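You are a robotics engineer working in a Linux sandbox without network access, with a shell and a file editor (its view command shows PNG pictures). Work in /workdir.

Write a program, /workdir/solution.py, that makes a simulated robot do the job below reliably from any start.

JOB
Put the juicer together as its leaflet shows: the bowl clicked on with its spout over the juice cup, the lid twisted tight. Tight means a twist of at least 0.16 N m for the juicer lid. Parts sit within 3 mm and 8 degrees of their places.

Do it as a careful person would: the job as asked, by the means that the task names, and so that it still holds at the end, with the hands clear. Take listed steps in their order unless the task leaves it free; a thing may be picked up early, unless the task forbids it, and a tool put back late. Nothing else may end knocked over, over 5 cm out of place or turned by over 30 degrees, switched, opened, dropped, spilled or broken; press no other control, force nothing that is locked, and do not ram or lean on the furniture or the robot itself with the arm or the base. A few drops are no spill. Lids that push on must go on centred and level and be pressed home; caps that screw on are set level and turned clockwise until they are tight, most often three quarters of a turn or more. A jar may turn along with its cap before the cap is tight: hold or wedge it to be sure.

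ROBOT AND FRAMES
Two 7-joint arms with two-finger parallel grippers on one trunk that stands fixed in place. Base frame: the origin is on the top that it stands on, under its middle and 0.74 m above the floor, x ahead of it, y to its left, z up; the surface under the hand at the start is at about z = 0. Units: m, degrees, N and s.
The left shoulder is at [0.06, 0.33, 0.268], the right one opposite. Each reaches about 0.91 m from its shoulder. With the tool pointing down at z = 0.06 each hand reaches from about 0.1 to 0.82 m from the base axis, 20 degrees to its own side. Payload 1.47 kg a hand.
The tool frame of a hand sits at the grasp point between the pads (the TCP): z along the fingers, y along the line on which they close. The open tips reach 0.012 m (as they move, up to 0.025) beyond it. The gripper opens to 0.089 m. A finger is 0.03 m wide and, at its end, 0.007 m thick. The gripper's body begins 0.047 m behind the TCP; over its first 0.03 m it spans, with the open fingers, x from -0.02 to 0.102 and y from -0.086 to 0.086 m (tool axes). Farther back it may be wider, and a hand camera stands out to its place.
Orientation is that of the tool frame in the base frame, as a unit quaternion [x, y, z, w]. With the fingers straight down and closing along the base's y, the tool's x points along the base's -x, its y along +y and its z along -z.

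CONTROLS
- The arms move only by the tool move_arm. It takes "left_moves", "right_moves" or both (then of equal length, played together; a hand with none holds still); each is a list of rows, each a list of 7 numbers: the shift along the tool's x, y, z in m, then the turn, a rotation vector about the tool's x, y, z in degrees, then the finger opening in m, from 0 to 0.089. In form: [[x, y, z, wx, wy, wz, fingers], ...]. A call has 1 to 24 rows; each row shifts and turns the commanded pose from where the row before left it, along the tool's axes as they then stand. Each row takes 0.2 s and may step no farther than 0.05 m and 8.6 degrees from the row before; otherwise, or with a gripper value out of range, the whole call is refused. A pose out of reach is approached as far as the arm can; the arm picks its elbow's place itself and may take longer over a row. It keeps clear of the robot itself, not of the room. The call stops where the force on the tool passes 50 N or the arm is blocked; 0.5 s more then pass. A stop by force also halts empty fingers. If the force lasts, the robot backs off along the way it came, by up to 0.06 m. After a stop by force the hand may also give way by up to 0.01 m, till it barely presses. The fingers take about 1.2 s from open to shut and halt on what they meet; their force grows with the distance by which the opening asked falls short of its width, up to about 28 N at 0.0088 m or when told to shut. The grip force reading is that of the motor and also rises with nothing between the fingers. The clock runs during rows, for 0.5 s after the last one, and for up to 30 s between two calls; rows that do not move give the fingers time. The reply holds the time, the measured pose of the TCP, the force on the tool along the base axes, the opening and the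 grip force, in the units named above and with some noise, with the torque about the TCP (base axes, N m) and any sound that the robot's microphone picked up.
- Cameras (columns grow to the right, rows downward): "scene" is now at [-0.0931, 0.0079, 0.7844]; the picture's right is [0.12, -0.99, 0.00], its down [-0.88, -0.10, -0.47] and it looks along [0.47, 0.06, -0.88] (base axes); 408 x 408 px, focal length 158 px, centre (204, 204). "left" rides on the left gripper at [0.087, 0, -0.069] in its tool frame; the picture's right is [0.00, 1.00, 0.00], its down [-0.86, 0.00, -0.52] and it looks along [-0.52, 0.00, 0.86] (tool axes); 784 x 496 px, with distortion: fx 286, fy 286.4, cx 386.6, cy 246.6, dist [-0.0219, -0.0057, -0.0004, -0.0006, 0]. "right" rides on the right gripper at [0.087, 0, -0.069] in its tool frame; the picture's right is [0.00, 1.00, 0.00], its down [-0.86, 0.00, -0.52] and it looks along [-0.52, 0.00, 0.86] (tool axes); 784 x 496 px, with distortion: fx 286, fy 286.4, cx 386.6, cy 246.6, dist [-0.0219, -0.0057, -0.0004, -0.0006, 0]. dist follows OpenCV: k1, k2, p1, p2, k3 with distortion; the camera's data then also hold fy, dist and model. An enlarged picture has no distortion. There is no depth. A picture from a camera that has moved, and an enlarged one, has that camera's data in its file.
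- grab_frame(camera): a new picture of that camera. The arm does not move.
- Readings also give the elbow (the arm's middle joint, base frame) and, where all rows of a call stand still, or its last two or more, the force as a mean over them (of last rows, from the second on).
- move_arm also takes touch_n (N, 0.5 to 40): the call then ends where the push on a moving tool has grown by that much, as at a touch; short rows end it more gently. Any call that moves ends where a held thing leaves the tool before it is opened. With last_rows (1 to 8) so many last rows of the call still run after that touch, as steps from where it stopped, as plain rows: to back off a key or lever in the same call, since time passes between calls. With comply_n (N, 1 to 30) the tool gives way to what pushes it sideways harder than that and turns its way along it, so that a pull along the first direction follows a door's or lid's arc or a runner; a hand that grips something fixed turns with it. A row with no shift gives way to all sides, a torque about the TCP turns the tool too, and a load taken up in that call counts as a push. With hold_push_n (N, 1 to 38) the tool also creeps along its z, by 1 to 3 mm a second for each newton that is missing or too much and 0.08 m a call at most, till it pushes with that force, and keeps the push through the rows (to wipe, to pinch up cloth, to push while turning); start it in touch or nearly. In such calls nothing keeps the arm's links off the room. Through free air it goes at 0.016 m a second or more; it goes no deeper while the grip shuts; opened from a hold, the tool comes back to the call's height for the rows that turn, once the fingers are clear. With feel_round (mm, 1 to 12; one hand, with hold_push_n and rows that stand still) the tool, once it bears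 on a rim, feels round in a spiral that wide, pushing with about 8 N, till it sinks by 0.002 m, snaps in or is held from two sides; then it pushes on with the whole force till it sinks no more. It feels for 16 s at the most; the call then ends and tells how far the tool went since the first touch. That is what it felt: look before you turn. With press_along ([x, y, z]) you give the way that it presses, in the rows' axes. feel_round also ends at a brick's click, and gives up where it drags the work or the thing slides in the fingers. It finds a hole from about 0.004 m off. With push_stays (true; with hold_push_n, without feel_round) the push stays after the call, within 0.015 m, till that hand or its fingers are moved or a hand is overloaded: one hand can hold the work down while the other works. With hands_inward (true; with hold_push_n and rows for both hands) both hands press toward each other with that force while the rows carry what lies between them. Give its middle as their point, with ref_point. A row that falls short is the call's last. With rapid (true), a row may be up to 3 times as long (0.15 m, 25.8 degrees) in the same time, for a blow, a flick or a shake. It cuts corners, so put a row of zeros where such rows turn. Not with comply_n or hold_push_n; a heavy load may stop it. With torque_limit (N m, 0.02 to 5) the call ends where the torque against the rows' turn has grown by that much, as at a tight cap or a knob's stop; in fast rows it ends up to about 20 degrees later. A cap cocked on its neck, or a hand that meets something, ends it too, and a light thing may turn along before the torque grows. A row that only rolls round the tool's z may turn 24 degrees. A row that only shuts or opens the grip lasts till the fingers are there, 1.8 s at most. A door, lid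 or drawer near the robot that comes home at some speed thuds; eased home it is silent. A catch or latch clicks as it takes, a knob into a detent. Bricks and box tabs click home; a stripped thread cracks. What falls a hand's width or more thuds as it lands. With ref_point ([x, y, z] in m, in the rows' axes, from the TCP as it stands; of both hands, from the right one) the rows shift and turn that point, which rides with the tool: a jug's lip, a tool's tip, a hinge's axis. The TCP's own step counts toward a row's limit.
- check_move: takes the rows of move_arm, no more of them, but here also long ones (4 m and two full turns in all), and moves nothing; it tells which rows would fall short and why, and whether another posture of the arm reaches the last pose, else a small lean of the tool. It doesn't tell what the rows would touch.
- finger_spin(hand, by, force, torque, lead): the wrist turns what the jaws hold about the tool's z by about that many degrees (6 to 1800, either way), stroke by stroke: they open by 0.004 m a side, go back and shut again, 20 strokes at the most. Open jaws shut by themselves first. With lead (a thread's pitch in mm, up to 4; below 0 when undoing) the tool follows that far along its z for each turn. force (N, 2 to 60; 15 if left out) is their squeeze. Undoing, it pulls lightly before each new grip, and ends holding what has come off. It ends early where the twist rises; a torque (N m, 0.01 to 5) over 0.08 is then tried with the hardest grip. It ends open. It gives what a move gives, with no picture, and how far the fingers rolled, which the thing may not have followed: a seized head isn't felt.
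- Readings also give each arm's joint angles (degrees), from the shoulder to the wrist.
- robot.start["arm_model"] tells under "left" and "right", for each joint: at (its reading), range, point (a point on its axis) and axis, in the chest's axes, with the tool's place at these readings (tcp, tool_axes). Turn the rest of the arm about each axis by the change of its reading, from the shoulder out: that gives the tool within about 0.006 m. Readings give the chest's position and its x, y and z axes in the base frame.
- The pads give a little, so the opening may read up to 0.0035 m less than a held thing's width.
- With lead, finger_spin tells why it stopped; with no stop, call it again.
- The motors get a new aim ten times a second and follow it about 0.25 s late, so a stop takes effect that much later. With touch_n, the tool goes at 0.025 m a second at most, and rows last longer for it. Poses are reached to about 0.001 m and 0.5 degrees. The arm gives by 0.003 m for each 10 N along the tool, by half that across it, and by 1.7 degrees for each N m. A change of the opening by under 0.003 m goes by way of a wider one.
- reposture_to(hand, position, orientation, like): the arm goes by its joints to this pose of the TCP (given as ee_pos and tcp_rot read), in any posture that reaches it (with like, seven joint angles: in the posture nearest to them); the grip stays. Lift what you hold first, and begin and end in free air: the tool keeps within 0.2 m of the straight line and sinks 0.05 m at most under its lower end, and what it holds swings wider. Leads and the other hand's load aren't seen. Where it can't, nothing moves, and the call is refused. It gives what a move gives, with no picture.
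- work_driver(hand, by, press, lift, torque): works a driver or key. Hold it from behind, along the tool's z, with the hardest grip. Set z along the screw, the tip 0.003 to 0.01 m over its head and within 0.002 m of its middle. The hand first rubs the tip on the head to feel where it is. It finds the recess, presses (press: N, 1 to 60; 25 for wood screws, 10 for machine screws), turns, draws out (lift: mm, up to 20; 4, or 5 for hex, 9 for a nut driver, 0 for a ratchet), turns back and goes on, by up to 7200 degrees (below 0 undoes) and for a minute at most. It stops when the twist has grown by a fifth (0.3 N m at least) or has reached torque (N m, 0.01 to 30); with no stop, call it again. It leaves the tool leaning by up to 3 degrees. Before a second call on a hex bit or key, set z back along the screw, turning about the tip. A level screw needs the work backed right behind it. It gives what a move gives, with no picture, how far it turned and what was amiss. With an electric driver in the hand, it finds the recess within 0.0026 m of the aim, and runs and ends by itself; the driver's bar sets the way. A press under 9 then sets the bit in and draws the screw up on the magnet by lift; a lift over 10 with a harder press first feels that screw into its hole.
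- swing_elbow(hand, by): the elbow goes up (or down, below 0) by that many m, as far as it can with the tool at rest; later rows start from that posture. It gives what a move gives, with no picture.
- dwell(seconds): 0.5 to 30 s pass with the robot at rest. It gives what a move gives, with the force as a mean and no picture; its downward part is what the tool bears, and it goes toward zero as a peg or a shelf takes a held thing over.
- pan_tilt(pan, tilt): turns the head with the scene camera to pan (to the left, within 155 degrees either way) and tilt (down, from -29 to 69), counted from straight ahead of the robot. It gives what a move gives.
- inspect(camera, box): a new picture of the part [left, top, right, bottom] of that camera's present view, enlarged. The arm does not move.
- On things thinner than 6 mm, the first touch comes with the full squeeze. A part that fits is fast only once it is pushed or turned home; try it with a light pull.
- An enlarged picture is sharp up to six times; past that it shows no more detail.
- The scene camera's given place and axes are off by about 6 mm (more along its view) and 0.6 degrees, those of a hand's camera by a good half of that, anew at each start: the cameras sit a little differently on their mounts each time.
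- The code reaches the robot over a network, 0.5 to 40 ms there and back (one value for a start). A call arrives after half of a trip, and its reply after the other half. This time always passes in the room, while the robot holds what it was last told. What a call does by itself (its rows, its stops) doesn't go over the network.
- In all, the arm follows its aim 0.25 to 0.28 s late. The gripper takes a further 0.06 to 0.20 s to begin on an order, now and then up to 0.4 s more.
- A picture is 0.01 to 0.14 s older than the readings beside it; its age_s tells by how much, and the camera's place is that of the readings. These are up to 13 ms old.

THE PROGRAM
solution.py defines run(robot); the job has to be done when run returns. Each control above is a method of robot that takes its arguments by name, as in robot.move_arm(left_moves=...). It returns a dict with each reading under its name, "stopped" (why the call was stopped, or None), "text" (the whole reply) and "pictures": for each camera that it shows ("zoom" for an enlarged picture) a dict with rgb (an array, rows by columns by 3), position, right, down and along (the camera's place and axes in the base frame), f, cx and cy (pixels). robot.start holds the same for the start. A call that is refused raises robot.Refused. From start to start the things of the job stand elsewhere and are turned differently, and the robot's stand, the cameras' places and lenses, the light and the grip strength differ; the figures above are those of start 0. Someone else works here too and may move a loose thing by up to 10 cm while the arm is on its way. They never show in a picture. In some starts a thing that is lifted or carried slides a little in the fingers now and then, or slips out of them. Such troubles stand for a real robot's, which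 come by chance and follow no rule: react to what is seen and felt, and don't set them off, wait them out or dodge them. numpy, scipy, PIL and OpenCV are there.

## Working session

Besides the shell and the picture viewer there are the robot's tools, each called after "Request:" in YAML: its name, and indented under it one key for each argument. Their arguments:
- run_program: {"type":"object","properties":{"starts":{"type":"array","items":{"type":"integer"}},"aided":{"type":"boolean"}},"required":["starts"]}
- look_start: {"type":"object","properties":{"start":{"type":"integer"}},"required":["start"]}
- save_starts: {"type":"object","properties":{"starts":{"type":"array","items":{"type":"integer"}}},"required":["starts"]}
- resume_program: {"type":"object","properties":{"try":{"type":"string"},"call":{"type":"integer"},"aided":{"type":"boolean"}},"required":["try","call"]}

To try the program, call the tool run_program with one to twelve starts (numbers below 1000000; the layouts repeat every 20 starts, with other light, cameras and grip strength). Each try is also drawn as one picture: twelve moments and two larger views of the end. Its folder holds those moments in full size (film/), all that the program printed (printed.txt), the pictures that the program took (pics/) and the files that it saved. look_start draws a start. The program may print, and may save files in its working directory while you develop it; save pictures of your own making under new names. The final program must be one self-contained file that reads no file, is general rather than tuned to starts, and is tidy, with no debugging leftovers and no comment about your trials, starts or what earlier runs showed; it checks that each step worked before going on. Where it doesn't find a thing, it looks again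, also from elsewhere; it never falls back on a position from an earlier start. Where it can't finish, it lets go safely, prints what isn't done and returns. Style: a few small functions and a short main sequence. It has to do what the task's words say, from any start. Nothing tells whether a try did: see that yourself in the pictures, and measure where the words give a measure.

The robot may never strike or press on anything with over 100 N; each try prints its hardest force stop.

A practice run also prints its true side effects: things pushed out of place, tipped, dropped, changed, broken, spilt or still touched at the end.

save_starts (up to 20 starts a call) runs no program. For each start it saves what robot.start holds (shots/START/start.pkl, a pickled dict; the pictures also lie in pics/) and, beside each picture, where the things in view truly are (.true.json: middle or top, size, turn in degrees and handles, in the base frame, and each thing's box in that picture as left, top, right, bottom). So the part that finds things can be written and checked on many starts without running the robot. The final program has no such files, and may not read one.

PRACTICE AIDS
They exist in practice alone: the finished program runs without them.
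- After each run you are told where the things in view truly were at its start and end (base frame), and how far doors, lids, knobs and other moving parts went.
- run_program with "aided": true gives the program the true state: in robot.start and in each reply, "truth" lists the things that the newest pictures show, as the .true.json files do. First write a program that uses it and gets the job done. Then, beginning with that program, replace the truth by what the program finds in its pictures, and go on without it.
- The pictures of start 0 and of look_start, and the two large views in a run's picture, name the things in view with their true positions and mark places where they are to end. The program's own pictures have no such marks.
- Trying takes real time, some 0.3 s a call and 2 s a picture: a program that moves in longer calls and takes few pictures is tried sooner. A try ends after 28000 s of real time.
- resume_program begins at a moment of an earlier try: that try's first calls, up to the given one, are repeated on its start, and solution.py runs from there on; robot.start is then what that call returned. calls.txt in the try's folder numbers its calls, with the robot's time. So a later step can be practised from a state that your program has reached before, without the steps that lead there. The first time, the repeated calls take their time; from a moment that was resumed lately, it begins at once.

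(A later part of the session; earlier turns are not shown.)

```bash
cd /workdir; ls; wc -l src/*; cat src/a_geom.py src/b_parts.py
```

```text
body.py
build_aided.sh
cal.pkl
core.py
data.py
dev.sh
dump.py
ev.sh
fake.py
lg.sh
lib.sh
lib0.py
mont.py
ov.py
pics
pp.sh
rect.py
runs
rz.py
shots
sift.pkl
sift.py
sm.sh
solution.py
src
src_v1
start0
t1.py
t10.py
t11.py
t12.py
t13.py
t14.py
t15.py
t2.py
t3.py
t4.py
t5.py
t6.py
t7.py
t8.py
t9.py
v
vis.py
x1.py
  104 src/a_geom.py
   53 src/aided.py
  157 src/b_parts.py
  187 src/c_vision.py
  158 src/d_find.py
   57 src/dev.py
   42 src/dev2.py
  243 src/e_arm.py
  472 src/f_job.py
   19 src/z_main.py
 1492 total
"""Puts the juicer together in the leaflet's order, guided by the hand cameras and by touch.

Lengths are in m and angles in radians. A pose is a 4 x 4 matrix in the robot's base frame.
A part's frame lies in the middle of its foot, with z up its axis.
"""
from contextlib import suppress
from dataclasses import dataclass, replace
from functools import cached_property

import cv2
import numpy as np
from scipy.ndimage import maximum_filter1d
from scipy.spatial.transform import Rotation, Slerp

DEG = np.pi / 180


class Mishap(Exception):
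    """Something went wrong that another attempt can make good."""


class Trouble(Exception):
    """The job cannot be finished."""


# ---------------------------------------------------------------- poses

def pose_of(x=0.0, y=0.0, z=0.0, turn=(0.0, 0.0, 0.0)):
    """A pose, or many where arrays are given."""
    turn = Rotation.from_rotvec(np.array(turn, float)).as_matrix()
    pose = np.zeros(np.broadcast(x, y, z, turn[..., 0, 0]).shape + (4, 4))
    pose[..., :3, :3] = turn
    pose[..., 0, 3], pose[..., 1, 3], pose[..., 2, 3], pose[..., 3, 3] = x, y, z, 1
    return pose


def spin(angle):
    return pose_of(turn=np.multiply.outer(angle, [0, 0, 1]))


def lean(angle):
    return pose_of(turn=np.multiply.outer(angle, [0, 1, 0]))


def raised(pose, by):
    return pose_of(z=by) @ pose


def backed(pose, by):
    """A tool pose drawn back along the fingers."""
    return pose @ pose_of(z=-by)


def apply(pose, points):
    return points @ pose[..., :3, :3].swapaxes(-1, -2) + pose[..., None, :3, 3]


def turn_of(pose):
    return Rotation.from_matrix(pose[:3, :3]).as_rotvec()


def yaw_of(pose):
    return np.arctan2(pose[..., 1, 0] - pose[..., 0, 1], pose[..., 0, 0] + pose[..., 1, 1])


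def upright(pose):
    """The same place and heading, standing straight on the table."""
    return pose_of(*pose[:2, 3]) @ spin(yaw_of(pose))


def tilt_of(pose):
    return np.arccos(np.clip(pose[..., 2, 2], -1, 1))


def gap(one, other):
    return np.linalg.norm(one[..., :3, 3] - other[..., :3, 3], axis=-1)


def unit(vectors):
    return vectors / (np.linalg.norm(vectors, axis=-1, keepdims=True) + 1e-12)


def ramp(values, low, high):
    return np.clip((values - low) / (high - low), 0, 1)


def wrap(angle):
    return (angle + np.pi) % (2 * np.pi) - np.pi


def grid(*axes):
    return np.stack(np.meshgrid(*axes), -1).reshape(-1, len(axes))


def span(reach, step):
    return np.arange(-reach, reach + 1e-9, step)


inv = np.linalg.inv
DOWN = lean(np.pi)
TURNS = spin(np.arange(0, 360, 10) * DEG)
RANDOM = np.random.default_rng(0)


# ---------------------------------------------------------------- the things

@dataclass
class Shape:
    """What a thing looks like, in its own frame."""
    height: float
    bulk: list          # cylinders (x, y, radius, top) to keep clear of
    tubes: list         # opaque tubes round the axis (outer radius, inner radius, bottom, top)
    rings: list         # level circles (radius, z[, y])
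    rods: list = ()     # round walls (from, to, radius, radius), seen as two straight edges
    lines: list = ()    # straight edges (from, to)
    marks: list = ()    # circles (colour, radius, z[, y[, x]]) that show the thing's colours
    lying: float = 0.0  # the tilt of its axis where it lies on its side


@dataclass
class Site:
    """A place where the fingers can close on a part."""
    z: float            # how far up the part the finger tips lie
    width: float
    leans: tuple        # angles between the fingers and the part's axis, in degrees; 0 is from its top
    wall: float = 0.0   # radius of the wall that is pinched; 0 for a grip across the middle

    @property
    def opening(self):
        return self.width + 0.025


@dataclass
class Step:
    """Where a part goes, in the frame of the juicer's base, and how it is held."""
    seat: tuple         # the place of its foot in the end
    top: float          # height of the juicer that its foot has to pass over
    gate: float         # height of its foot at the narrowest opening on its way down
    rest: float         # height of its foot where the hand can go no lower
    sites: list         # it is put in by the first; the others serve to stand it up


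BASE, LEAFLET = "juicer base", "juicer leaflet"
CUP, BOWL, CAGE, SIEVE = "juice cup", "juicing bowl", "wiper cage", "juicer sieve"
AUGER, LID, PUSHER = "auger", "juicer lid", "pusher"

SEARCH_ORDER = LEAFLET, BASE, LID, CAGE, CUP, AUGER, BOWL, SIEVE, PUSHER

CARD_FRONT, CARD_RIDGE, CARD_BACK, CARD_SIDE, CARD_HEIGHT = -0.0965, 0.049, 0.0965, 0.21, 0.263
CARD = [(CARD_FRONT, CARD_SIDE, 0), (CARD_RIDGE, CARD_SIDE, CARD_HEIGHT),
        (CARD_RIDGE, -CARD_SIDE, CARD_HEIGHT), (CARD_FRONT, -CARD_SIDE, 0)]

# The bowl's spout and handle, as rods (from, to, radius).
FITTINGS = [((0, -0.063, 0.0188), (0, -0.087, 0.0172), 0.009), ((0.082, 0, 0.03), (0.082, 0, 0.05), 0.006),
            ((0.06, 0, 0.064), (0.077, 0, 0.0585), 0.006), ((0.06, 0, 0.016), (0.077, 0, 0.0215), 0.006),
            ((0.055, 0, 0.015), (0.055, 0, 0.062), 0.007), ((0, -0.087, 0.0172), (0, -0.097, 0.0115), 0.009)]

SHAPES = {
    LEAFLET: Shape(
        CARD_HEIGHT, [], tubes=[], rings=[], lines=[(CARD[i - 1], CARD[i]) for i in range(4)],
        marks=[("white", 0, CARD_HEIGHT * t, y, CARD_FRONT + t * (CARD_RIDGE - CARD_FRONT))
               for t in (0.1, 0.5, 0.9) for y in (-0.19, 0, 0.19)]),
    BASE: Shape(
        0.131, [(0, 0, 0.063, 0.106), (0, 0, 0.007, 0.131), (0, -0.1, 0.045, 0.013)],
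        tubes=[(0.063, 0, 0, 0.016), (0.061, 0, 0, 0.06), (0.0585, 0, 0, 0.09), (0.0566, 0, 0, 0.104)],
        rings=[(0.0546, 0.1052), (0.0566, 0.1052), (0.0046, 0.131), (0.063, 0.0155), (0.030, 0.013, -0.1)],
        lines=[((0.036, -0.06, 0.009), (0.036, -0.136, 0.009)), ((-0.036, -0.06, 0.009), (-0.036, -0.136, 0.009)),
               ((-0.036, -0.136, 0.009), (0.036, -0.136, 0.009))],
        marks=[("green", 0.045, 0.105), ("green", 0.063, 0.03), ("green", 0.028, 0.013, -0.1), ("green", 0.015, 0.01, -0.1)]),
    CUP: Shape(
        0.066, [(0, 0, 0.027, 0.066)],
        tubes=[(0.027, 0, 0, 0.065)],
        rings=[(0.027, 0.066), (0.024, 0.066), (0.027, 0.001)],
        rods=[((0, 0, 0), (0, 0, 0.066), 0.027, 0.027)],
        marks=[("yellow", 0.027, 0.02), ("yellow", 0.027, 0.045), ("yellow", 0.02, 0.066), ("yellow", 0.02, 0)],
        lying=90 * DEG),
    BOWL: Shape(
        0.085, [(0, 0, 0.053, 0.085), (0.062, 0, 0.011, 0.075), (0.079, 0, 0.011, 0.075),
                (0, -0.065, 0.014, 0.035), (0, -0.088, 0.012, 0.03)],
        tubes=[(0.052, 0.049, 0, 0.085), (0.052, 0.007, 0, 0.003)],
        rings=[(0.052, 0.085), (0.049, 0.085), (0.052, 0.0), (0.049, 0.004), (0.007, 0.003)],
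        rods=[((0, 0, 0), (0, 0, 0.085), 0.052, 0.052), *((*ends, radius, radius) for *ends, radius in FITTINGS[:3])],
        marks=[("dark", 0.03, 0.004), ("dark", 0.003, 0.019, -0.07), ("dark", 0.003, 0.015, -0.086),
               ("dark", 0.002, 0.062, 0, 0.068), ("dark", 0.002, 0.04, 0, 0.082)],
        lying=90 * DEG),
    CAGE: Shape(
        0.076, [(0, 0, 0.048, 0.076)],
        tubes=[(0.048, 0.0445, 0.065, 0.076), (0.048, 0.0445, 0, 0.008)],
        rings=[(radius, z) for radius in (0.048, 0.0445) for z in (0.001, 0.008, 0.065, 0.076)],
        marks=[("orange", radius, z) for radius in (0.048, 0.0445) for z in (0.004, 0.07)],
        lying=90 * DEG),
    SIEVE: Shape(
        0.078, [(0, 0, 0.0435, 0.078)],
        tubes=[(0.0435, 0.04, 0.069, 0.078), (0.030, 0.026, 0, 0.008), (0.031, 0.028, 0.012, 0.025),
               (0.035, 0.0315, 0.03, 0.045), (0.039, 0.0355, 0.05, 0.064)],
        rings=[(0.0435, 0.078), (0.040, 0.078), (0.0435, 0.069), (0.0403, 0.069), (0.030, 0.0), (0.026, 0.0), (0.0268, 0.009)],
        rods=[((0, 0, 0.006), (0, 0, 0.069), 0.029, 0.0415)],
        marks=[("dark", 0.0435, 0.073), ("dark", 0.04, 0.073), ("dark", 0.030, 0.003), ("dark", 0.026, 0.003)],
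        lying=79 * DEG),
    AUGER: Shape(
        0.078, [(0, 0, 0.027, 0.065), (0, 0, 0.009, 0.078)],
        tubes=[(0.020, 0, 0, 0.064), (0.027, 0, 0.052, 0.057), (0.009, 0, 0, 0.0765)],
        rings=[(0.009, 0.0772), (0.020, 0.0645), (0.0271, 0.0572), (0.0212, 0.0)],
        rods=[((0, 0, 0.064), (0, 0, 0.078), 0.009, 0.009), ((0, 0, 0), (0, 0, 0.056), 0.0215, 0.0265)],
        marks=[("brown", 0.023, 0.061), ("brown", 0.024, 0.035), ("brown", 0.022, 0.015), ("brown", 0.015, 0)],
        lying=84 * DEG),
    LID: Shape(
        0.074, [(0, 0, 0.056, 0.016), (0, 0, 0.023, 0.074)],
        tubes=[(0.056, 0, 0, 0.0135), (0.023, 0, 0, 0.073)],
        rings=[(0.023, 0.074), (0.020, 0.0735), (0.056, 0.0145), (0.056, 0.0)],
        rods=[((0, 0, 0.016), (0, 0, 0.074), 0.023, 0.023)],
        marks=[("green", 0.05, 0.015), ("green", 0.035, 0.015), ("green", 0.023, 0.06), ("green", 0.048, 0)],
        lying=119 * DEG),
    PUSHER: Shape(
        0.076, [(0, 0, 0.0245, 0.076)],
        tubes=[(0.019, 0, 0.002, 0.06), (0.0245, 0, 0.0605, 0.073)],
        rings=[(0.0245, 0.073), (0.0215, 0.076), (0.0245, 0.0605), (0.019, 0.002)],
        rods=[((0, 0, 0), (0, 0, 0.06), 0.019, 0.019), ((0, 0, 0.06), (0, 0, 0.073), 0.0245, 0.0245)],
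        marks=[("dark", 0.018, 0.076), ("dark", 0.019, 0.04), ("dark", 0.019, 0.015), ("dark", 0.013, 0)],
        lying=85 * DEG),
}

STRAIGHT, SLANTED, FROM_FOOT = (0, 10), (30, 40, 50, 60, 75, 90), (110, 125, 135, 150)
RIM, FOOT_RIM = (35, 45, 55), (125, 135, 145)

STEPS = {
    CUP: Step((0, -0.1, 0.009), 0.013, 0.013, 0.009,
              [Site(0.044, 0.053, STRAIGHT), Site(0.035, 0.053, SLANTED + FROM_FOOT)]),
    BOWL: Step((0, 0, 0.100), 0.131, 0.131, 0.100,
               [Site(0.060, 0.0055, STRAIGHT, 0.0505), Site(0.063, 0.007, RIM, 0.0505)]),
    CAGE: Step((0, 0, 0.104), 0.185, 0.185, 0.123,
               [Site(0.062, 0.006, STRAIGHT, 0.046), Site(0.059, 0.006, RIM, 0.046), Site(0.016, 0.006, FOOT_RIM, 0.046)]),
    SIEVE: Step((0, 0, 0.104), 0.185, 0.185, 0.120,
                [Site(0.065, 0.006, STRAIGHT, 0.0415), Site(0.062, 0.006, RIM, 0.0415), Site(0.013, 0.007, FOOT_RIM, 0.028)]),
    AUGER: Step((0, 0, 0.104), 0.185, 0.131, 0.104,
                [Site(0.067, 0.0175, STRAIGHT), Site(0.05, 0.052, SLANTED), Site(0.02, 0.047, FROM_FOOT)]),
    LID: Step((0, 0, 0.173), 0.185, 0.185, 0.177,
              [Site(0.039, 0.046, STRAIGHT), Site(0.052, 0.046, SLANTED), Site(0.010, 0.005, FOOT_RIM, 0.0545)]),
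    PUSHER: Step((0, 0, 0.187), 0.247, 0.247, 0.187,
                 [Site(0.062, 0.048, STRAIGHT), Site(0.066, 0.048, SLANTED), Site(0.018, 0.038, FROM_FOOT)]),
}


def crown(name):
    """What shows of a part once it is in the juicer."""
    shape = SHAPES[name]
    if name not in (CAGE, AUGER, PUSHER):
        return shape
    return replace(shape, rods=(), rings=[ring for ring in shape.rings if ring[1] > 0.055],
                   marks=[mark for mark in shape.marks if mark[2] > 0.055])


def hull(name):
    """Points round a thing, in its own frame."""
    if name == LEAFLET:
        return np.array([*CARD, (CARD_BACK, CARD_SIDE, 0), (CARD_BACK, -CARD_SIDE, 0)])
    around = [(np.cos(angle), np.sin(angle)) for angle in np.arange(0, 360, 20) * DEG]
    points = [(radius * c, radius * s, z) for radius, _, *ends in SHAPES[name].tubes for z in ends for c, s in around]
    points += [(x + radius * c, y + radius * s, z)
               for x, y, radius, top in SHAPES[name].bulk if x or y for z in (0, top) for c, s in around[::3]]
    return np.array(points)
```

```bash
cd /workdir; cat src/c_vision.py src/d_find.py
```

```text
# ---------------------------------------------------------------- pictures

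class View:
    """An enlarged picture with its camera, corrected for how the camera sits on its mount."""

    def __init__(self, picture, mount=np.zeros(6)):
        self.f = picture["f"]
        self.centre = np.array([picture["cx"], picture["cy"]]) - 0.5
        self.image = cv2.GaussianBlur(np.sqrt(picture["rgb"].astype("f4") / 255), (0, 0), 1.0)
        self.open = np.ones(self.image.shape[:2], "u1")
        axes = np.array([picture[name] for name in ("right", "down", "along")]).T
        self.nominal = pose_of(*picture["position"], Rotation.from_matrix(axes).as_rotvec())
        self.set_mount(mount)

    def set_mount(self, mount):
        self.camera = self.nominal @ pose_of(*mount[:3], mount[3:])
        self.eye = self.camera[:3, 3]

    def project(self, points):
        seen = (points - self.eye) @ self.camera[:3, :3]
        return self.centre + self.f * seen[..., :2] / np.maximum(seen[..., 2:], 0.01)

    def scale(self, points):
        """The length that one pixel covers at these points."""
        return (points - self.eye) @ self.camera[:3, 2] / self.f

    def cover(self, points, margin=0.0):
        """Marks what lies within the outline of these points as hidden."""
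        border = cv2.convexHull(np.clip(self.project(points), -1e4, 1e4).astype("i4"))
        cv2.fillConvexPoly(self.open, border, 0)
        cv2.polylines(self.open, [border], True, 0, 1 + int(2 * margin / max(1e-4, self.scale(points).mean())))

    def cells(self, pixels):
        """The rows and columns of the pixels, and whether they are in sight."""
        columns, rows = np.moveaxis(np.clip(pixels + 0.5, 0, np.array(self.open.shape[::-1]) - 1).astype(int), -1, 0)
        inside = (columns > 2) & (rows > 2) & (columns < self.open.shape[1] - 3) & (rows < self.open.shape[0] - 3)
        return rows, columns, inside & (self.open[rows, columns] > 0)

    @cached_property
    def tints(self):
        """For each colour of the things, how much each pixel and its neighbours look like it."""
        image = self.image ** 2 + 0.02
        warm, yellow = np.log(image[..., 0] / image[..., 1]), np.log(image[..., 1] / image[..., 2])
        dark = np.log(np.percentile(image.mean(-1), 90) / image.mean(-1))
        tints = {"green": ramp(warm, 0.05, -0.03) * ramp(yellow, 0.0, 0.08),
                 "yellow": ramp(yellow, 0.15, 0.3) * ramp(warm - 0.22 * yellow, 0.12, 0.06) * ramp(warm, -0.05, 0.02),
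                 "orange": ramp(warm, 0.3, 0.45) * ramp(yellow, 0.4, 0.7),
                 "brown": ramp(warm, 0.3, 0.45) * ramp(dark, 0.4, 0.9),
                 "dark": ramp(dark, 0.5, 1.1),
                 "white": ramp(dark, 0.7, 0.3) * ramp(yellow, 0.35, 0.2)}
        return {name: cv2.blur(cv2.dilate(tint, np.ones((3, 3))), (3, 3)) for name, tint in tints.items()}

    @cached_property
    def edge_distances(self):
        """For each of 8 directions, the distance in pixels to the nearest edge that runs that way."""
        dx, dy = (cv2.Sobel(self.image, -1, *order, scale=1000 / 8).astype("i2") for order in ((1, 0), (0, 1)))
        edges = cv2.Canny(dx, dy, 7, 14, L2gradient=True) > 0
        dx, dy = dx.astype("f4"), dy.astype("f4")
        runs = np.arctan2(-2 * (dx * dy).sum(-1), (dy * dy - dx * dx).sum(-1))
        return np.array([cv2.distanceTransform((~edges | (np.cos(runs - k * np.pi / 4) < 0.8)).astype("u1"), cv2.DIST_L2, 3)
                         for k in range(8)])

    def sample(self, pixels):
        return cv2.remap(self.image, pixels.astype("f4"), None, cv2.INTER_LINEAR, borderMode=cv2.BORDER_REPLICATE)


def ring_points(count, radius, z, y=0.0, x=0.0):
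    """Points along a level circle, each followed by its tangent."""
    angles = np.linspace(0, 2 * np.pi, max(3, int(count)), endpoint=False)
    c, s = np.cos(angles), np.sin(angles)
    return np.c_[x + radius * c, y + radius * s, z + 0 * c, -s, c, 0 * c]


def line_points(count, start, end):
    """Points along straight edges, each followed by its tangent."""
    count = max(1, int(count))
    along = (end - start)[..., None, :]
    points = start[..., None, :] + along * (np.arange(count)[:, None] + 0.5) / count
    return np.concatenate([points, 0 * points + unit(along)], -1)


def rod_edges(eyes, start, end, start_radius, end_radius):
    """The two edges that a round wall shows to each eye."""
    axis = unit(end - start)
    along = (eyes - start) @ axis[:, None]
    toward = eyes - start - along * axis
    radius = start_radius + (end_radius - start_radius) * along / np.linalg.norm(end - start)
    cosine = np.clip(radius / np.linalg.norm(toward, axis=-1, keepdims=True), -1, 1)
    for side in (1, -1):
        out = cosine * unit(toward) + side * np.sqrt(1 - cosine ** 2) * np.cross(axis, unit(toward))
        yield start + start_radius * out, end + end_radius * out


def hidden(points, eyes, tubes):
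    """Which points a part's own tubes hide from each eye; all in the part's frame."""
    (x, y, z), (dx, dy, dz) = np.moveaxis(points, -1, 0), np.moveaxis(eyes[..., None, :] - points + 1e-9, -1, 0)
    a, b, c = dx * dx + dy * dy, x * dx + y * dy, x * x + y * y
    behind = np.zeros(dx.shape, bool)
    for outer, inner, bottom, top in tubes:
        ends = np.clip([(bottom - z) / dz, (top - z) / dz], 0, 1)
        t = np.array([np.clip(-b / a, ends.min(0), ends.max(0)), *ends])
        squares = (a * t + 2 * b) * t + c
        behind |= (squares[0] < (outer - 0.0003) ** 2) & (squares.max(0) > (inner + 0.0003) ** 2) & (abs(t[1] - t[2]) > 1e-3)
    return behind


def outline(shape, eyes, spacing, count=0):
    """For each eye, a shape's edge points with their tangents, and which of them can be seen."""
    edges = [ring_points(count or max(0.024, 2 * np.pi * ring[0]) / spacing + 3, *ring) for ring in shape.rings]
    for start, end in np.reshape(shape.lines, (-1, 2, 3)):
        edges.append(line_points(np.linalg.norm(end - start) / spacing, start, end))
    for start, end, *radii in shape.rods:
        start, end = np.array([start, end])
        edges += [line_points(np.linalg.norm(end - start) / spacing, *edge) for edge in rod_edges(eyes, start, end, *radii)]
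    edges = np.concatenate([np.broadcast_to(some, eyes.shape[:-1] + some.shape[-2:]) for some in edges], -2)
    return edges, ~hidden(edges[..., :3], eyes, shape.tubes)


def match(view, shape, pose, reach):
    """Pairs the shape's edge points with edges of the picture within reach of them."""
    edges, seen = outline(shape, apply(inv(pose), view.eye[None])[0], 0.003)
    points = apply(pose, edges[:, :3])
    pixels = view.project(points)
    keep = seen & view.cells(pixels)[2]
    if keep.sum() < 10:
        return np.zeros((0, 9))
    edges, points, pixels = edges[keep], points[keep], pixels[keep]
    normals = (view.project(points + 1e-4 * edges[:, 3:] @ pose[:3, :3].T) - pixels)[:, ::-1] * [1, -1]
    normals /= np.linalg.norm(normals, axis=1, keepdims=True)
    scale = view.scale(points)
    width = max(2.0, reach / np.median(scale))
    offsets = span(np.ceil(width) + 1, 0.5)
    profiles = view.sample(pixels[:, None] + offsets[:, None] * normals[:, None])
    slopes = np.linalg.norm(profiles[:, 2:] - profiles[:, :-2], axis=-1)
    before, here, after, offsets = slopes[:, :-2], slopes[:, 1:-1], slopes[:, 2:], offsets[2:-2]
    peaks = here * (here >= after) * (here > before) * np.exp(-(offsets / width) ** 2)
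    best = np.arange(len(peaks)), peaks.argmax(1)
    shift = offsets[best[1]] + 0.25 * (before - after)[best] / np.minimum((before - 2 * here + after)[best], -1e-9)
    shift = np.where(peaks[best] > 0.004, shift, 1e3)
    return np.c_[edges[:, :3], pixels + shift[:, None] * normals, normals * scale[:, None], here[best], scale]


def pivot(pose, height):
    """A level frame at a point this far up a part's axis."""
    return pose_of(*(pose[..., :3, 3] + height * pose[..., :3, 2]).T)


def nudged(pose, change, frame):
    """The pose shifted by change[:3] and turned by change[3:6] in this frame."""
    return frame @ pose_of(*change.T[:3], change[..., 3:6]) @ inv(frame) @ pose


def misfits(view, pose, pairs):
    return ((view.project(apply(pose, pairs[:, :3])) - pairs[:, 3:5]) * pairs[:, 5:7]).sum(1)


def descend(residuals, x, spread, scale):
    """A few robust Gauss-Newton steps; spread is how far from zero each unknown is expected to be."""
    for _ in range(4):
        now = residuals(x)
        slopes = np.transpose([(residuals(x + step) - now) / 1e-6 for step in 1e-6 * np.eye(len(x))])
        weighted = slopes.T / (1 + (now / scale) ** 2) / 0.001 ** 2
        x = x - np.linalg.solve(weighted @ slopes + np.diag(spread ** -2.0), weighted @ now + x / spread ** 2)
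    return x


def fit(shape, view, pose, spread, frame=None):
    """Refines a pose by the edges in a view; also gives the share of the edges that were found in place."""
    change, frame = np.zeros(6), pivot(pose, shape.height) if frame is None else frame
    for reach in (0.0015, 0.0015, 0.001, 0.0008):
        pairs = match(view, shape, nudged(pose, change, frame), reach)
        change = descend(lambda x: misfits(view, nudged(pose, x, frame), pairs), change, np.array(spread), 0.3 * reach)
    pose = nudged(pose, change, frame)
    return pose, (abs(misfits(view, pose, pairs)) < 0.0005).sum() / (len(pairs) + 10)


def contrast(view, poses, dark, light):
    """For each pose, how much darker the edge points of one shape show than those of the other."""
    eyes, levels, in_sight = apply(inv(poses), view.eye[None])[:, 0], [], True
    for shape in (dark, light):
        edges, seen = outline(shape, eyes, 0.002, 48)
        pixels = view.project(apply(poses, edges[..., :3]))
        levels.append(view.sample(pixels).mean(-1) + 0.05)
        in_sight = in_sight & seen & view.cells(pixels)[2]
    return (np.clip(np.log(levels[1] / levels[0]), -0.3, 0.3) * in_sight).sum(1) / (in_sight.sum(1) + 10)


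# ---------------------------------------------------------------- finding things

TABLE = (0.35, 0.08), (0.29, 0.66)      # middle and half size of the area that is searched
SURE_SCORE, FAIR_SCORE, LEAST_SCORE, LEAST_SHARE = 0.48, 0.42, 0.33, 0.5
FLAT, TUMBLED = (1, 1, 0.15, 0, 0, 1), (1,) * 6


def tint_score(shape, views, poses, occlude):
    """For each pose, the share of the shape's marks that show their colour, less where it shows all round too."""
    points = np.vstack([ring_points(3 + 100 * ring[0], *ring)[:, :3] for _, *ring in shape.marks])
    middles = apply(poses, np.array([[0, 0, shape.height / 2]]))
    halo = ring_points(10, np.hypot(shape.height / 2, abs(points[:, :2]).max()) + 0.012, 0)[:, :3]
    shown, count = 0.0, 0.3 * len(points)
    for view in views:
        tint = view.tints[shape.marks[0][0]]
        rows, columns, seen = view.cells(view.project(middles + halo @ view.camera[:3, :3].T))
        around = (tint[rows, columns] * seen).mean(1, keepdims=True)
        rows, columns, seen = view.cells(view.project(apply(poses, points)))
        if occlude:
            seen &= ~hidden(points, apply(inv(poses), view.eye[None])[:, 0], shape.tubes)
        shown, count = shown + (tint[rows, columns] * (1 - around) * seen).sum(1), count + seen.sum(1)
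    return 1.2 * shown / count


def edge_score(shape, view, poses, tolerance):
    """For each pose, the share of the shape's edges that lie near such an edge of the picture, clutter aside."""
    edges, seen = outline(shape, apply(inv(poses), view.eye[None])[:, 0], shape.height / 5)
    points = apply(poses, edges[..., :3])
    pixels = view.project(points)
    ahead = view.project(apply(poses, edges[..., :3] + 1e-4 * edges[..., 3:])) - pixels
    runs = np.round(np.arctan2(ahead[..., 1], ahead[..., 0]) * 8 / np.pi).astype(int)
    rows, columns, inside = view.cells(pixels)
    along, across = (1 / (1 + (view.edge_distances[(runs + k) % 8, rows, columns] * view.scale(points) / tolerance) ** 2)
                     for k in (0, 4))
    seen, count = seen & inside, seen.sum(1)
    return np.maximum(0, ((along - 0.6 * across) * seen).sum(1)) / (0.55 * seen.sum(1) + 0.45 * count + 1)


def score(shape, views, poses, tolerance=0.002):
    """How well each pose explains the views: about 0.6 where a thing shows clearly."""
    edges = np.linalg.norm([edge_score(shape, view, poses, tolerance) for view in views], 3, axis=0)
    return edges * (0.1 + tint_score(shape, views, poses, True))


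def jittered(shape, poses, sizes, frame=None):
    """The poses shifted and turned at random by about these six sizes, some also spun about their axis."""
    spins = RANDOM.uniform(-np.pi, np.pi, len(poses)) * RANDOM.choice([0, 0.03, 1], len(poses)) * bool(shape.rings)
    frame = pivot(poses, shape.height / 2) if frame is None else frame
    return nudged(poses, RANDOM.normal(size=(len(poses), 6)) * sizes, frame) @ spin(spins)


def leading(poses, values, count, cell):
    """The poses of highest value, no two of them in the same cell."""
    poses = poses[np.argsort(-values)]
    _, firsts = np.unique(np.round(poses[:, :3, 3] / cell) @ [1e8, 1e4, 1], return_index=True)
    return poses[np.sort(firsts)[:count]]


def search(shape, views, poses, free, tolerances=(0.006, 0.002), frame=None):
    """The best pose near the given ones, and its score; free weighs the shifts and turns that are tried."""
    if len(poses) > 5000:
        poses = leading(poses, tint_score(shape, views, poses, False), 3000, 0.008)
    for tolerance, keep in zip(np.geomspace(*tolerances, 8), (150, 90, 50, 30, 20, 12, 8, 5)):
        best = leading(poses, score(shape, views, poses, tolerance), keep, 0.5 * tolerance)
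        sizes = 0.5 * tolerance * np.multiply(free, [1, 1, 1, *[2 / shape.height] * 3])
        poses = np.concatenate([best, jittered(shape, np.repeat(best, 3 + 200 // keep, 0), sizes, frame)])
    scores = score(shape, views, poses, tolerances[1])
    return poses[scores.argmax()], scores.max()


def aligned(name, pose, like):
    """A round part's pose, spun about its axis to be nearest to another."""
    return pose if name in (BASE, BOWL) else pose @ spin(-yaw_of(inv(like) @ pose))


def measure(name, shape, view, expected, spread, frame=None):
    """A part's pose in a close view, and the share of its edges in place; spread tells how it may have moved."""
    free, starts = np.minimum(1, np.divide(spread, [0.002] * 3 + [0.05] * 3)), [expected]
    for wide, tolerance in ((0.5, 0.0015), (2, 0.004)):
        seeds = jittered(shape, np.tile(expected, (1000, 1, 1)), np.multiply(spread, wide), frame)
        starts.append(aligned(name, search(shape, [view], seeds, free, (tolerance, 0.0008), frame)[0], expected))
    fits = [fit(shape, view, start, spread, frame) for start in starts]
    pose, share = max(fits, key=lambda found: found[1] + 0.02 * (found is fits[0]))
    return headed(view, pose) if name == BOWL else pose, share


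def headed(view, pose):
    """The bowl's pose, spun to where its dark spout and handle stand out best."""
    poses = pose @ spin(span(25 * DEG, 0.25 * DEG))
    within, beside = (Shape(0, [], [], [], [(*ends, radius + more, radius + more) for *ends, radius in FITTINGS])
                      for more in (-0.0015, 0.0015))
    return poses[contrast(view, poses, within, beside).argmax()]


def leaning_sieve(view, seat):
    """The sieve's pose in the cage, where its mesh stands out best from its dark bands; its foot may be off centre."""
    sieve = SHAPES[SIEVE]
    bands = replace(sieve, rods=(), rings=[(0.0415, 0.078), (0.04, 0.0715), (0.026, 0.007)])
    mesh = replace(sieve, rods=(), rings=[(0.0385, 0.078), (0.0395, 0.0665), (0.027, 0.012)])
    poses, top = np.tile(seat, (3000, 1, 1)), pivot(seat, sieve.height)
    for shift, tilt in ((0.001, 0.13), (0.0007, 0.02), (0.0004, 0.01)):
        poses = nudged(poses, RANDOM.normal(size=(len(poses), 6)) * [shift, shift, 0, tilt, tilt, 0], top)
        poses = raised(poses, seat[2, 3] - apply(poses, hull(SIEVE))[..., 2].min(-1))
        poses = np.repeat(poses[np.argsort(-contrast(view, poses, bands, mesh))[:30]], 20, 0)
    return poses[0]


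def resting(name, tilt):
    """The pose of a part that rests on the table over the origin with its axis tilted so."""
    pose = lean(tilt) @ pose_of(z=-SHAPES[name].height / 2)
    return raised(pose, -apply(pose, hull(name))[..., 2].min(-1))


def strewn(stances, middle, reach, count):
    """Random poses in these stances within reach (x, y) of the middle, with any heading."""
    x, y, heading, roll = RANDOM.uniform(-1, 1, (4, count))
    stances = np.resize(stances, (count, 4, 4))
    return pose_of(middle[0] + reach[0] * x, middle[1] + reach[1] * y) @ spin(np.pi * heading) @ stances @ spin(np.pi * roll)


def find_loose(name, views, area):
    """Searches an area of the table for a part, standing or fallen over; gives its pose and the score."""
    best = None, 0.0
    for tilt in (0.0, SHAPES[name].lying, np.pi, np.linspace(0, np.pi, 40)):
        poses = strewn(raised(resting(name, tilt), 0.002), *area, 50000 if np.any(tilt) else 30000)
        pose, value = search(SHAPES[name], views, poses, TUMBLED if np.ndim(tilt) else FLAT)
        if value > best[1] + 0.03 or best[0] is None:
            best = pose, value
        if best[1] > SURE_SCORE:
            break
    return best


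def find_leaflet(views):
    x, y, heading = RANDOM.uniform(-1, 1, (3, 4000))
    return search(SHAPES[LEAFLET], views, pose_of(0.52 + 0.15 * x, 0.1 + 0.25 * y) @ spin(0.15 * heading), (1, 1, 0, 0, 0, 0.5))


def calibrate(views, poses):
    """Finds the camera's mount and the base's pose from views of the base, in each of which it was found."""
    shape = SHAPES[BASE]
    start = upright(poses[score(shape, views, np.array(poses), 0.004).argmax()])
    poses = [pose @ spin(yaw_of(start) - yaw_of(pose)) for pose in poses]
    spread = np.array([0.02, 0.02, 1e-6, 1e-6, 1e-6, 0.1] + [0.004] * 3 + [0.4 * DEG] * 3)
    x = np.zeros(12)
    for scale in (0.004, 0.0005, 0.0003, 0.0003):
        pairs = [match(view, shape, pose, 0.001) for view, pose in zip(views, poses)]

        def residuals(x):
            for view in views:
                view.set_mount(x[6:])
            return np.concatenate([misfits(view, nudged(start, x, pivot(start, 0)), some) for view, some in zip(views, pairs)])

        x = descend(residuals, x, spread, scale)
        poses = [nudged(start, x, pivot(start, 0))] * len(views)
    return x[6:], poses[0], np.mean(abs(residuals(x)) < 0.0005)
```

```bash
cd /workdir; cat src/e_arm.py
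```

```text
# ---------------------------------------------------------------- keeping clear

SHOULDERS = {"left": np.array([0.06, 0.33, 0.268]), "right": np.array([0.06, -0.33, 0.268])}
ROBOT_POSTS = [(0.06, 0.33, 0.065, 1.0), (0.06, -0.33, 0.065, 1.0), (0.0, 0.0, 0.07, 1.0)]
UNSEEN_HEIGHT = 0.13    # taken for whatever stands beyond the outermost things


def tip_reach(opening):
    """How far the finger tips stand out beyond the TCP."""
    return np.interp(opening, [0, 0.02, 0.045, 0.06, 0.07, 0.08, 0.089],
                     [0.0245, 0.025, 0.0235, 0.021, 0.0185, 0.0155, 0.012])


def finger_points(opening, side):
    tip, pad = tip_reach(opening), opening / 2
    profile = [(pad, tip), (pad + 0.0065, tip), (pad + 0.013, tip - 0.01), (pad + 0.022, -0.018),
               (0.045 + 0.45 * opening, -0.04), (pad, tip - 0.04)]
    return np.array([(x, side * y, z) for y, z in profile for x in (-0.015, 0, 0.015)])


def hand_points(opening):
    """Points on the outside of fingers, body, camera and wrist, in the tool frame."""
    body = grid([-0.03, 0, 0.035], [-0.053, 0, 0.053], [-0.047, -0.1])
    camera = grid([0.05, 0.07, 0.107], [-0.02, 0, 0.02], [-0.056, -0.1])
    wrist = grid([-0.045, 0.045], [-0.045, 0.045], [-0.17, -0.25])
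    return np.vstack([finger_points(opening, 1), finger_points(opening, -1), body, camera, wrist])


def posts(name, pose):
    """Rows (x, y, radius, top) of upright cylinders that cover a thing."""
    tilt = tilt_of(pose)
    rows = []
    for x, y, radius, top in SHAPES[name].bulk:
        for z in (top,) if tilt < 0.2 else (0.2 * top, 0.8 * top):
            place = apply(pose, np.array([[x, y, z]]))[0]
            rows.append((*place[:2], radius, place[2] + radius * np.sin(tilt) + (tilt >= 0.2) * 0.2 * top * abs(np.cos(tilt))))
    return rows


class Room:
    """What a hand has to keep clear of, as upright obstacles that each have a height."""

    def __init__(self, things, sides):
        self.posts = np.array(ROBOT_POSTS + [row for name, pose in things.items() for row in posts(name, pose)])
        self.card, self.sides = things.get(LEAFLET, pose_of(x=2.0)), sides
        self.stairs = np.arange(8) / 8
        self.tops = np.r_[self.posts[:, 3], CARD_HEIGHT * (self.stairs + 1 / 8), UNSEEN_HEIGHT, 1.0]

    def beside(self, points):
        """How far each point is beside each obstacle: the things, the leaflet's slope, the unseen sides, the back."""
        x, y = points[..., :1], points[..., 1:2]
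        things = np.hypot(x - self.posts[:, 0], y - self.posts[:, 1]) - self.posts[:, 2]
        on_card = apply(inv(self.card), points)
        card = np.maximum(CARD_FRONT + (CARD_RIDGE - CARD_FRONT) * self.stairs - on_card[..., :1],
                          abs(on_card[..., 1:2]) - CARD_SIDE - 0.005)
        return np.concatenate([things, card, np.minimum(y - self.sides[0], self.sides[1] - y),
                               CARD_BACK - on_card[..., :1]], -1)

    def clearance(self, poses, points):
        """For each pose, the least distance of its points from anything; the table counts less strictly."""
        points = apply(poses, points)
        return np.minimum(np.maximum(self.beside(points), points[..., 2:] - self.tops).min((-1, -2)),
                          5 * (points[..., 2].min(-1) - 0.006))

    def lowest(self, way, points, floor, margins):
        """For each pose at height 0, how far up it has to go to pass over all that comes within the margin."""
        points = apply(way, points)
        below = np.where(self.beside(points) < margins[:, None, None], self.tops + 0.026, floor).max(-1)
        return (np.maximum(below, floor) - points[..., 2]).max(-1)


# ---------------------------------------------------------------- the arms

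CAMERA = pose_of(0.087, 0, -0.069) @ lean(-31.15 * DEG) @ spin(90 * DEG)
WRIST_RANGE = 130 * DEG
CRUISE_HEIGHT = 0.42


def rows_along(way, opening):
    return [[*map(float, (*step[:3, 3], *turn_of(step) / DEG, opening))] for step in inv(way[:-1]) @ way[1:]]


def evenly(way, step):
    """Poses along a way that lie at most one step and 7 degrees apart."""
    turns = Rotation.from_matrix(way[:, :3, :3])
    sizes = np.maximum(gap(way[:-1], way[1:]) / step, (turns[:-1].inv() * turns[1:]).magnitude() / (7 * DEG))
    along = np.r_[0, np.cumsum(sizes + 1e-6)]
    marks = np.linspace(0, along[-1], int(along[-1]) + 2)
    return pose_of(*(np.interp(marks, along, way[:, i, 3]) for i in range(3)), Slerp(along, turns)(marks).as_rotvec())


class Arm:
    """One arm with its gripper and camera."""

    def __init__(self, robot, side, sounds):
        self.robot, self.side, self.shoulder, self.sounds = robot, side, SHOULDERS[side], sounds
        self.reply = robot.start
        self.opening = min(0.089, self.read("grip_width"))
        self.aim, self.mount = self.pose, np.zeros(6)
        self.load = self.site = self.grip = None    # the part in the hand, where it is held, the tool in its frame

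    def call(self, control, **arguments):
        reply = getattr(self.robot, control)(**arguments)
        self.sounds.append(str(reply.get("heard")))
        return reply

    def read(self, name):
        return self.reply[f"{self.side}_{name}"]

    @property
    def pose(self):
        return pose_of(*self.read("ee_pos"), Rotation.from_quat(self.read("tcp_rot")).as_rotvec())

    @property
    def load_pose(self):
        return self.pose @ inv(self.grip)

    def holds(self):
        return 0.4 * self.site.width < self.read("grip_width") < self.site.width + 0.008

    def wrist(self, poses):
        """The wrist's turn from the middle of its range, where the camera points away from the shoulder."""
        out = poses[..., :2, 3] - self.shoulder[:2]
        return wrap(yaw_of(poses @ DOWN) - np.arctan2(out[..., 1], out[..., 0]) - np.pi)

    def reaches(self, poses):
        root = poses[..., :3, 3] - 0.247 * poses[..., :3, 2] - self.shoulder
        out = np.hypot(root[..., 0], root[..., 1]) - 0.076
        stretch = np.hypot(out, root[..., 2])
        return ((out > 0.06) & (stretch > 0.125) & (stretch < 0.62) & (abs(self.wrist(poses)) < WRIST_RANGE)
                & (poses[..., 2, 2] < -np.cos(70 * DEG)))

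    def confirms(self, *goals):
        """Asks the robot whether the arm gets to these poses, one after the other."""
        way = [self.pose]
        for goal in goals:
            between = self.sweep(way[-1], goal, (0, 0))[7::8]
            between[:, 2, 3] = np.linspace(way[-1][2, 3], goal[2, 3], len(between) + 1)[1:]
            way += list(between)
        return "short" not in self.call("check_move", **{f"{self.side}_moves": rows_along(np.array(way), 0.04)})["text"]

    def send(self, way, **options):
        """Runs one call along the way and keeps track of the commanded pose; tells why it stopped, or None."""
        self.reply = self.call("move_arm", **{f"{self.side}_moves": rows_along(way, self.opening)}, **options)
        error = inv(way[-1]) @ self.pose
        shift, turn = error[:3, 3], turn_of(error)
        astray = self.reply["stopped"] or "hold_push_n" in options or np.linalg.norm([*shift, *0.1 * turn]) > 0.003
        self.aim = self.pose if astray else way[-1] @ pose_of(*0.3 * shift, 0.3 * turn)
        if self.load and not self.holds():
            name, self.load = self.load, None
            raise Mishap(f"the {name} has left the fingers")
        return self.reply["stopped"]

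    def move(self, *way, step=0.04, **options):
        """Moves through the poses; tells why it stopped, or None."""
        stop = None
        while len(way) and not stop:
            way = evenly(np.array([self.aim, *way]), step)
            stop, way = self.send(way[:25], **options), way[25:]
        return stop

    def press(self, force, goal=None):
        """Bears straight down with this force, on the spot or on the way to a pose."""
        way = np.array([self.aim] * 6) if goal is None else evenly(np.array([self.aim, goal]), 0.01)
        self.send(way, hold_push_n=force, press_along=[float(value) for value in -self.aim[2, :3]])

    def fingers(self, opening):
        self.opening = opening
        self.send(np.array([self.aim] * 2))

    def let_go(self):
        """Opens the fingers a little, without flinging the part, and draws them back."""
        self.load = None
        for opening in (self.site.width + 0.006, self.site.width + 0.016):
            if opening > self.opening:
                self.fingers(opening)
        self.move(backed(self.aim, 0.06), step=0.02)

    def lift_elbow(self):
        """Swings the elbow back up where it has drifted off to the side."""
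        out, elbow = self.pose[:2, 3] - self.shoulder[:2], self.read("elbow") - self.shoulder
        if abs(out[0] * elbow[1] - out[1] * elbow[0]) > 0.08 * np.linalg.norm(out) and self.pose[2, 2] < -0.9:
            with suppress(self.robot.Refused):
                self.reply = self.call("swing_elbow", hand=self.side, by=0.3)

    def sweep(self, start, goal, bends):
        """Poses at height 0 from start to goal, bent sideways, round the shoulder and within the wrist's range."""
        ends = np.array([start, goal])
        out = ends[:, :2, 3] - self.shoulder[:2]
        wrists = self.wrist(ends)
        leans = [turn_of(end) for end in inv(spin(yaw_of(ends @ DOWN)) @ DOWN) @ ends]
        ahead, t = out[1] - out[0], np.linspace(0, 1, 40)[:, None]
        at = out[0] + t * ahead + (bends[0] * np.sin(np.pi * t) + bends[1] * np.sin(2 * np.pi * t)) * ahead[::-1] * [-1, 1]
        at *= np.maximum(1, min(0.22, *np.linalg.norm(out, axis=1)) / np.linalg.norm(at, axis=1, keepdims=True))
        yaws = np.arctan2(at[:, 1], at[:, 0]) + np.pi + np.linspace(*wrists, len(t))
        return pose_of(*(at + self.shoulder[:2]).T) @ spin(yaws) @ DOWN @ pose_of(turn=np.linspace(*leans, len(t)))

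    def route(self, goal, room, bends):
        """A way to the goal that is no higher than it has to be with a load, and well up without one."""
        way, points = self.sweep(self.pose, goal, bends), hand_points(self.opening)
        if self.load:
            points = np.vstack([points, apply(inv(self.grip), hull(self.load))])
        gone = np.r_[0, np.cumsum(gap(way[:-1], way[1:]))]
        margins = np.minimum(0.02, 0.004 + 0.3 * np.minimum(gone, gone[-1] - gone))
        heights = maximum_filter1d(room.lowest(way, points, 0.028 if self.load else UNSEEN_HEIGHT, margins), 3)
        if not self.load:
            heights = np.maximum(heights, np.linspace(self.pose[2, 3], goal[2, 3], len(way)))
        heights = np.minimum(heights, CRUISE_HEIGHT)
        heights[:2], heights[-3:] = np.maximum(heights[:2], self.pose[2, 3]), np.maximum(heights[-3:], goal[2, 3])
        way[:, 2, 3] = heights
        drop = apply(way, points)[..., 2].min(-1)
        return way, (drop[1:] * np.diff(gone)).sum() + 0.03 * abs(np.diff(heights)).sum() + 0.01 * (~self.reaches(way)).sum()

    def travel(self, goal, room):
        """Goes to the goal past all things."""
        bends = grid(span(0.4, 0.1), span(0.1, 0.1)) if self.load else [(0, 0)]
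        way, _ = min((self.route(goal, room, bend) for bend in bends), key=lambda route: route[1])
        step = 0.025 if self.load else 0.04
        stop = (gap(self.pose, way[0]) > 0.005 and self.move(way[0], step=step)) or self.move(*way[1:], step=step)
        if not stop:
            self.lift_elbow()
            stop = gap(self.pose, goal) > 0.004 and self.move(goal, step=step)
        if stop or gap(self.pose, goal) > 0.012:
            raise Mishap(f"the {self.side} hand did not get through")

    def look(self, points, margin=0.0):
        """An enlarged picture of these points, in which the fingers count as hiding what lies behind them."""
        points = (points[:, None] + grid(*[[-margin, margin]] * 2, [0])).reshape(-1, 3)
        seen = apply(inv(self.pose @ CAMERA), points)
        pixels = np.array([386.6, 246.6]) + 286 * seen[:, :2] / np.maximum(seen[:, 2:], 0.02)
        size = np.array([784, 496])
        low, high = np.clip(pixels.min(0), 0, size), np.clip(pixels.max(0), 0, size)
        extent = size * np.clip(((high - low) / size).max(), 1 / 6, 1)
        corner = np.clip((low + high - extent) / 2, 0, size - extent)
        return self.picture([int(value) for value in (*corner, *corner + extent)])

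    def picture(self, box):
        view = View(self.call("inspect", camera=self.side, box=box)["pictures"]["zoom"], self.mount)
        for side in (1, -1):
            view.cover(apply(self.pose, finger_points(self.read("grip_width"), side)))
        return view
```

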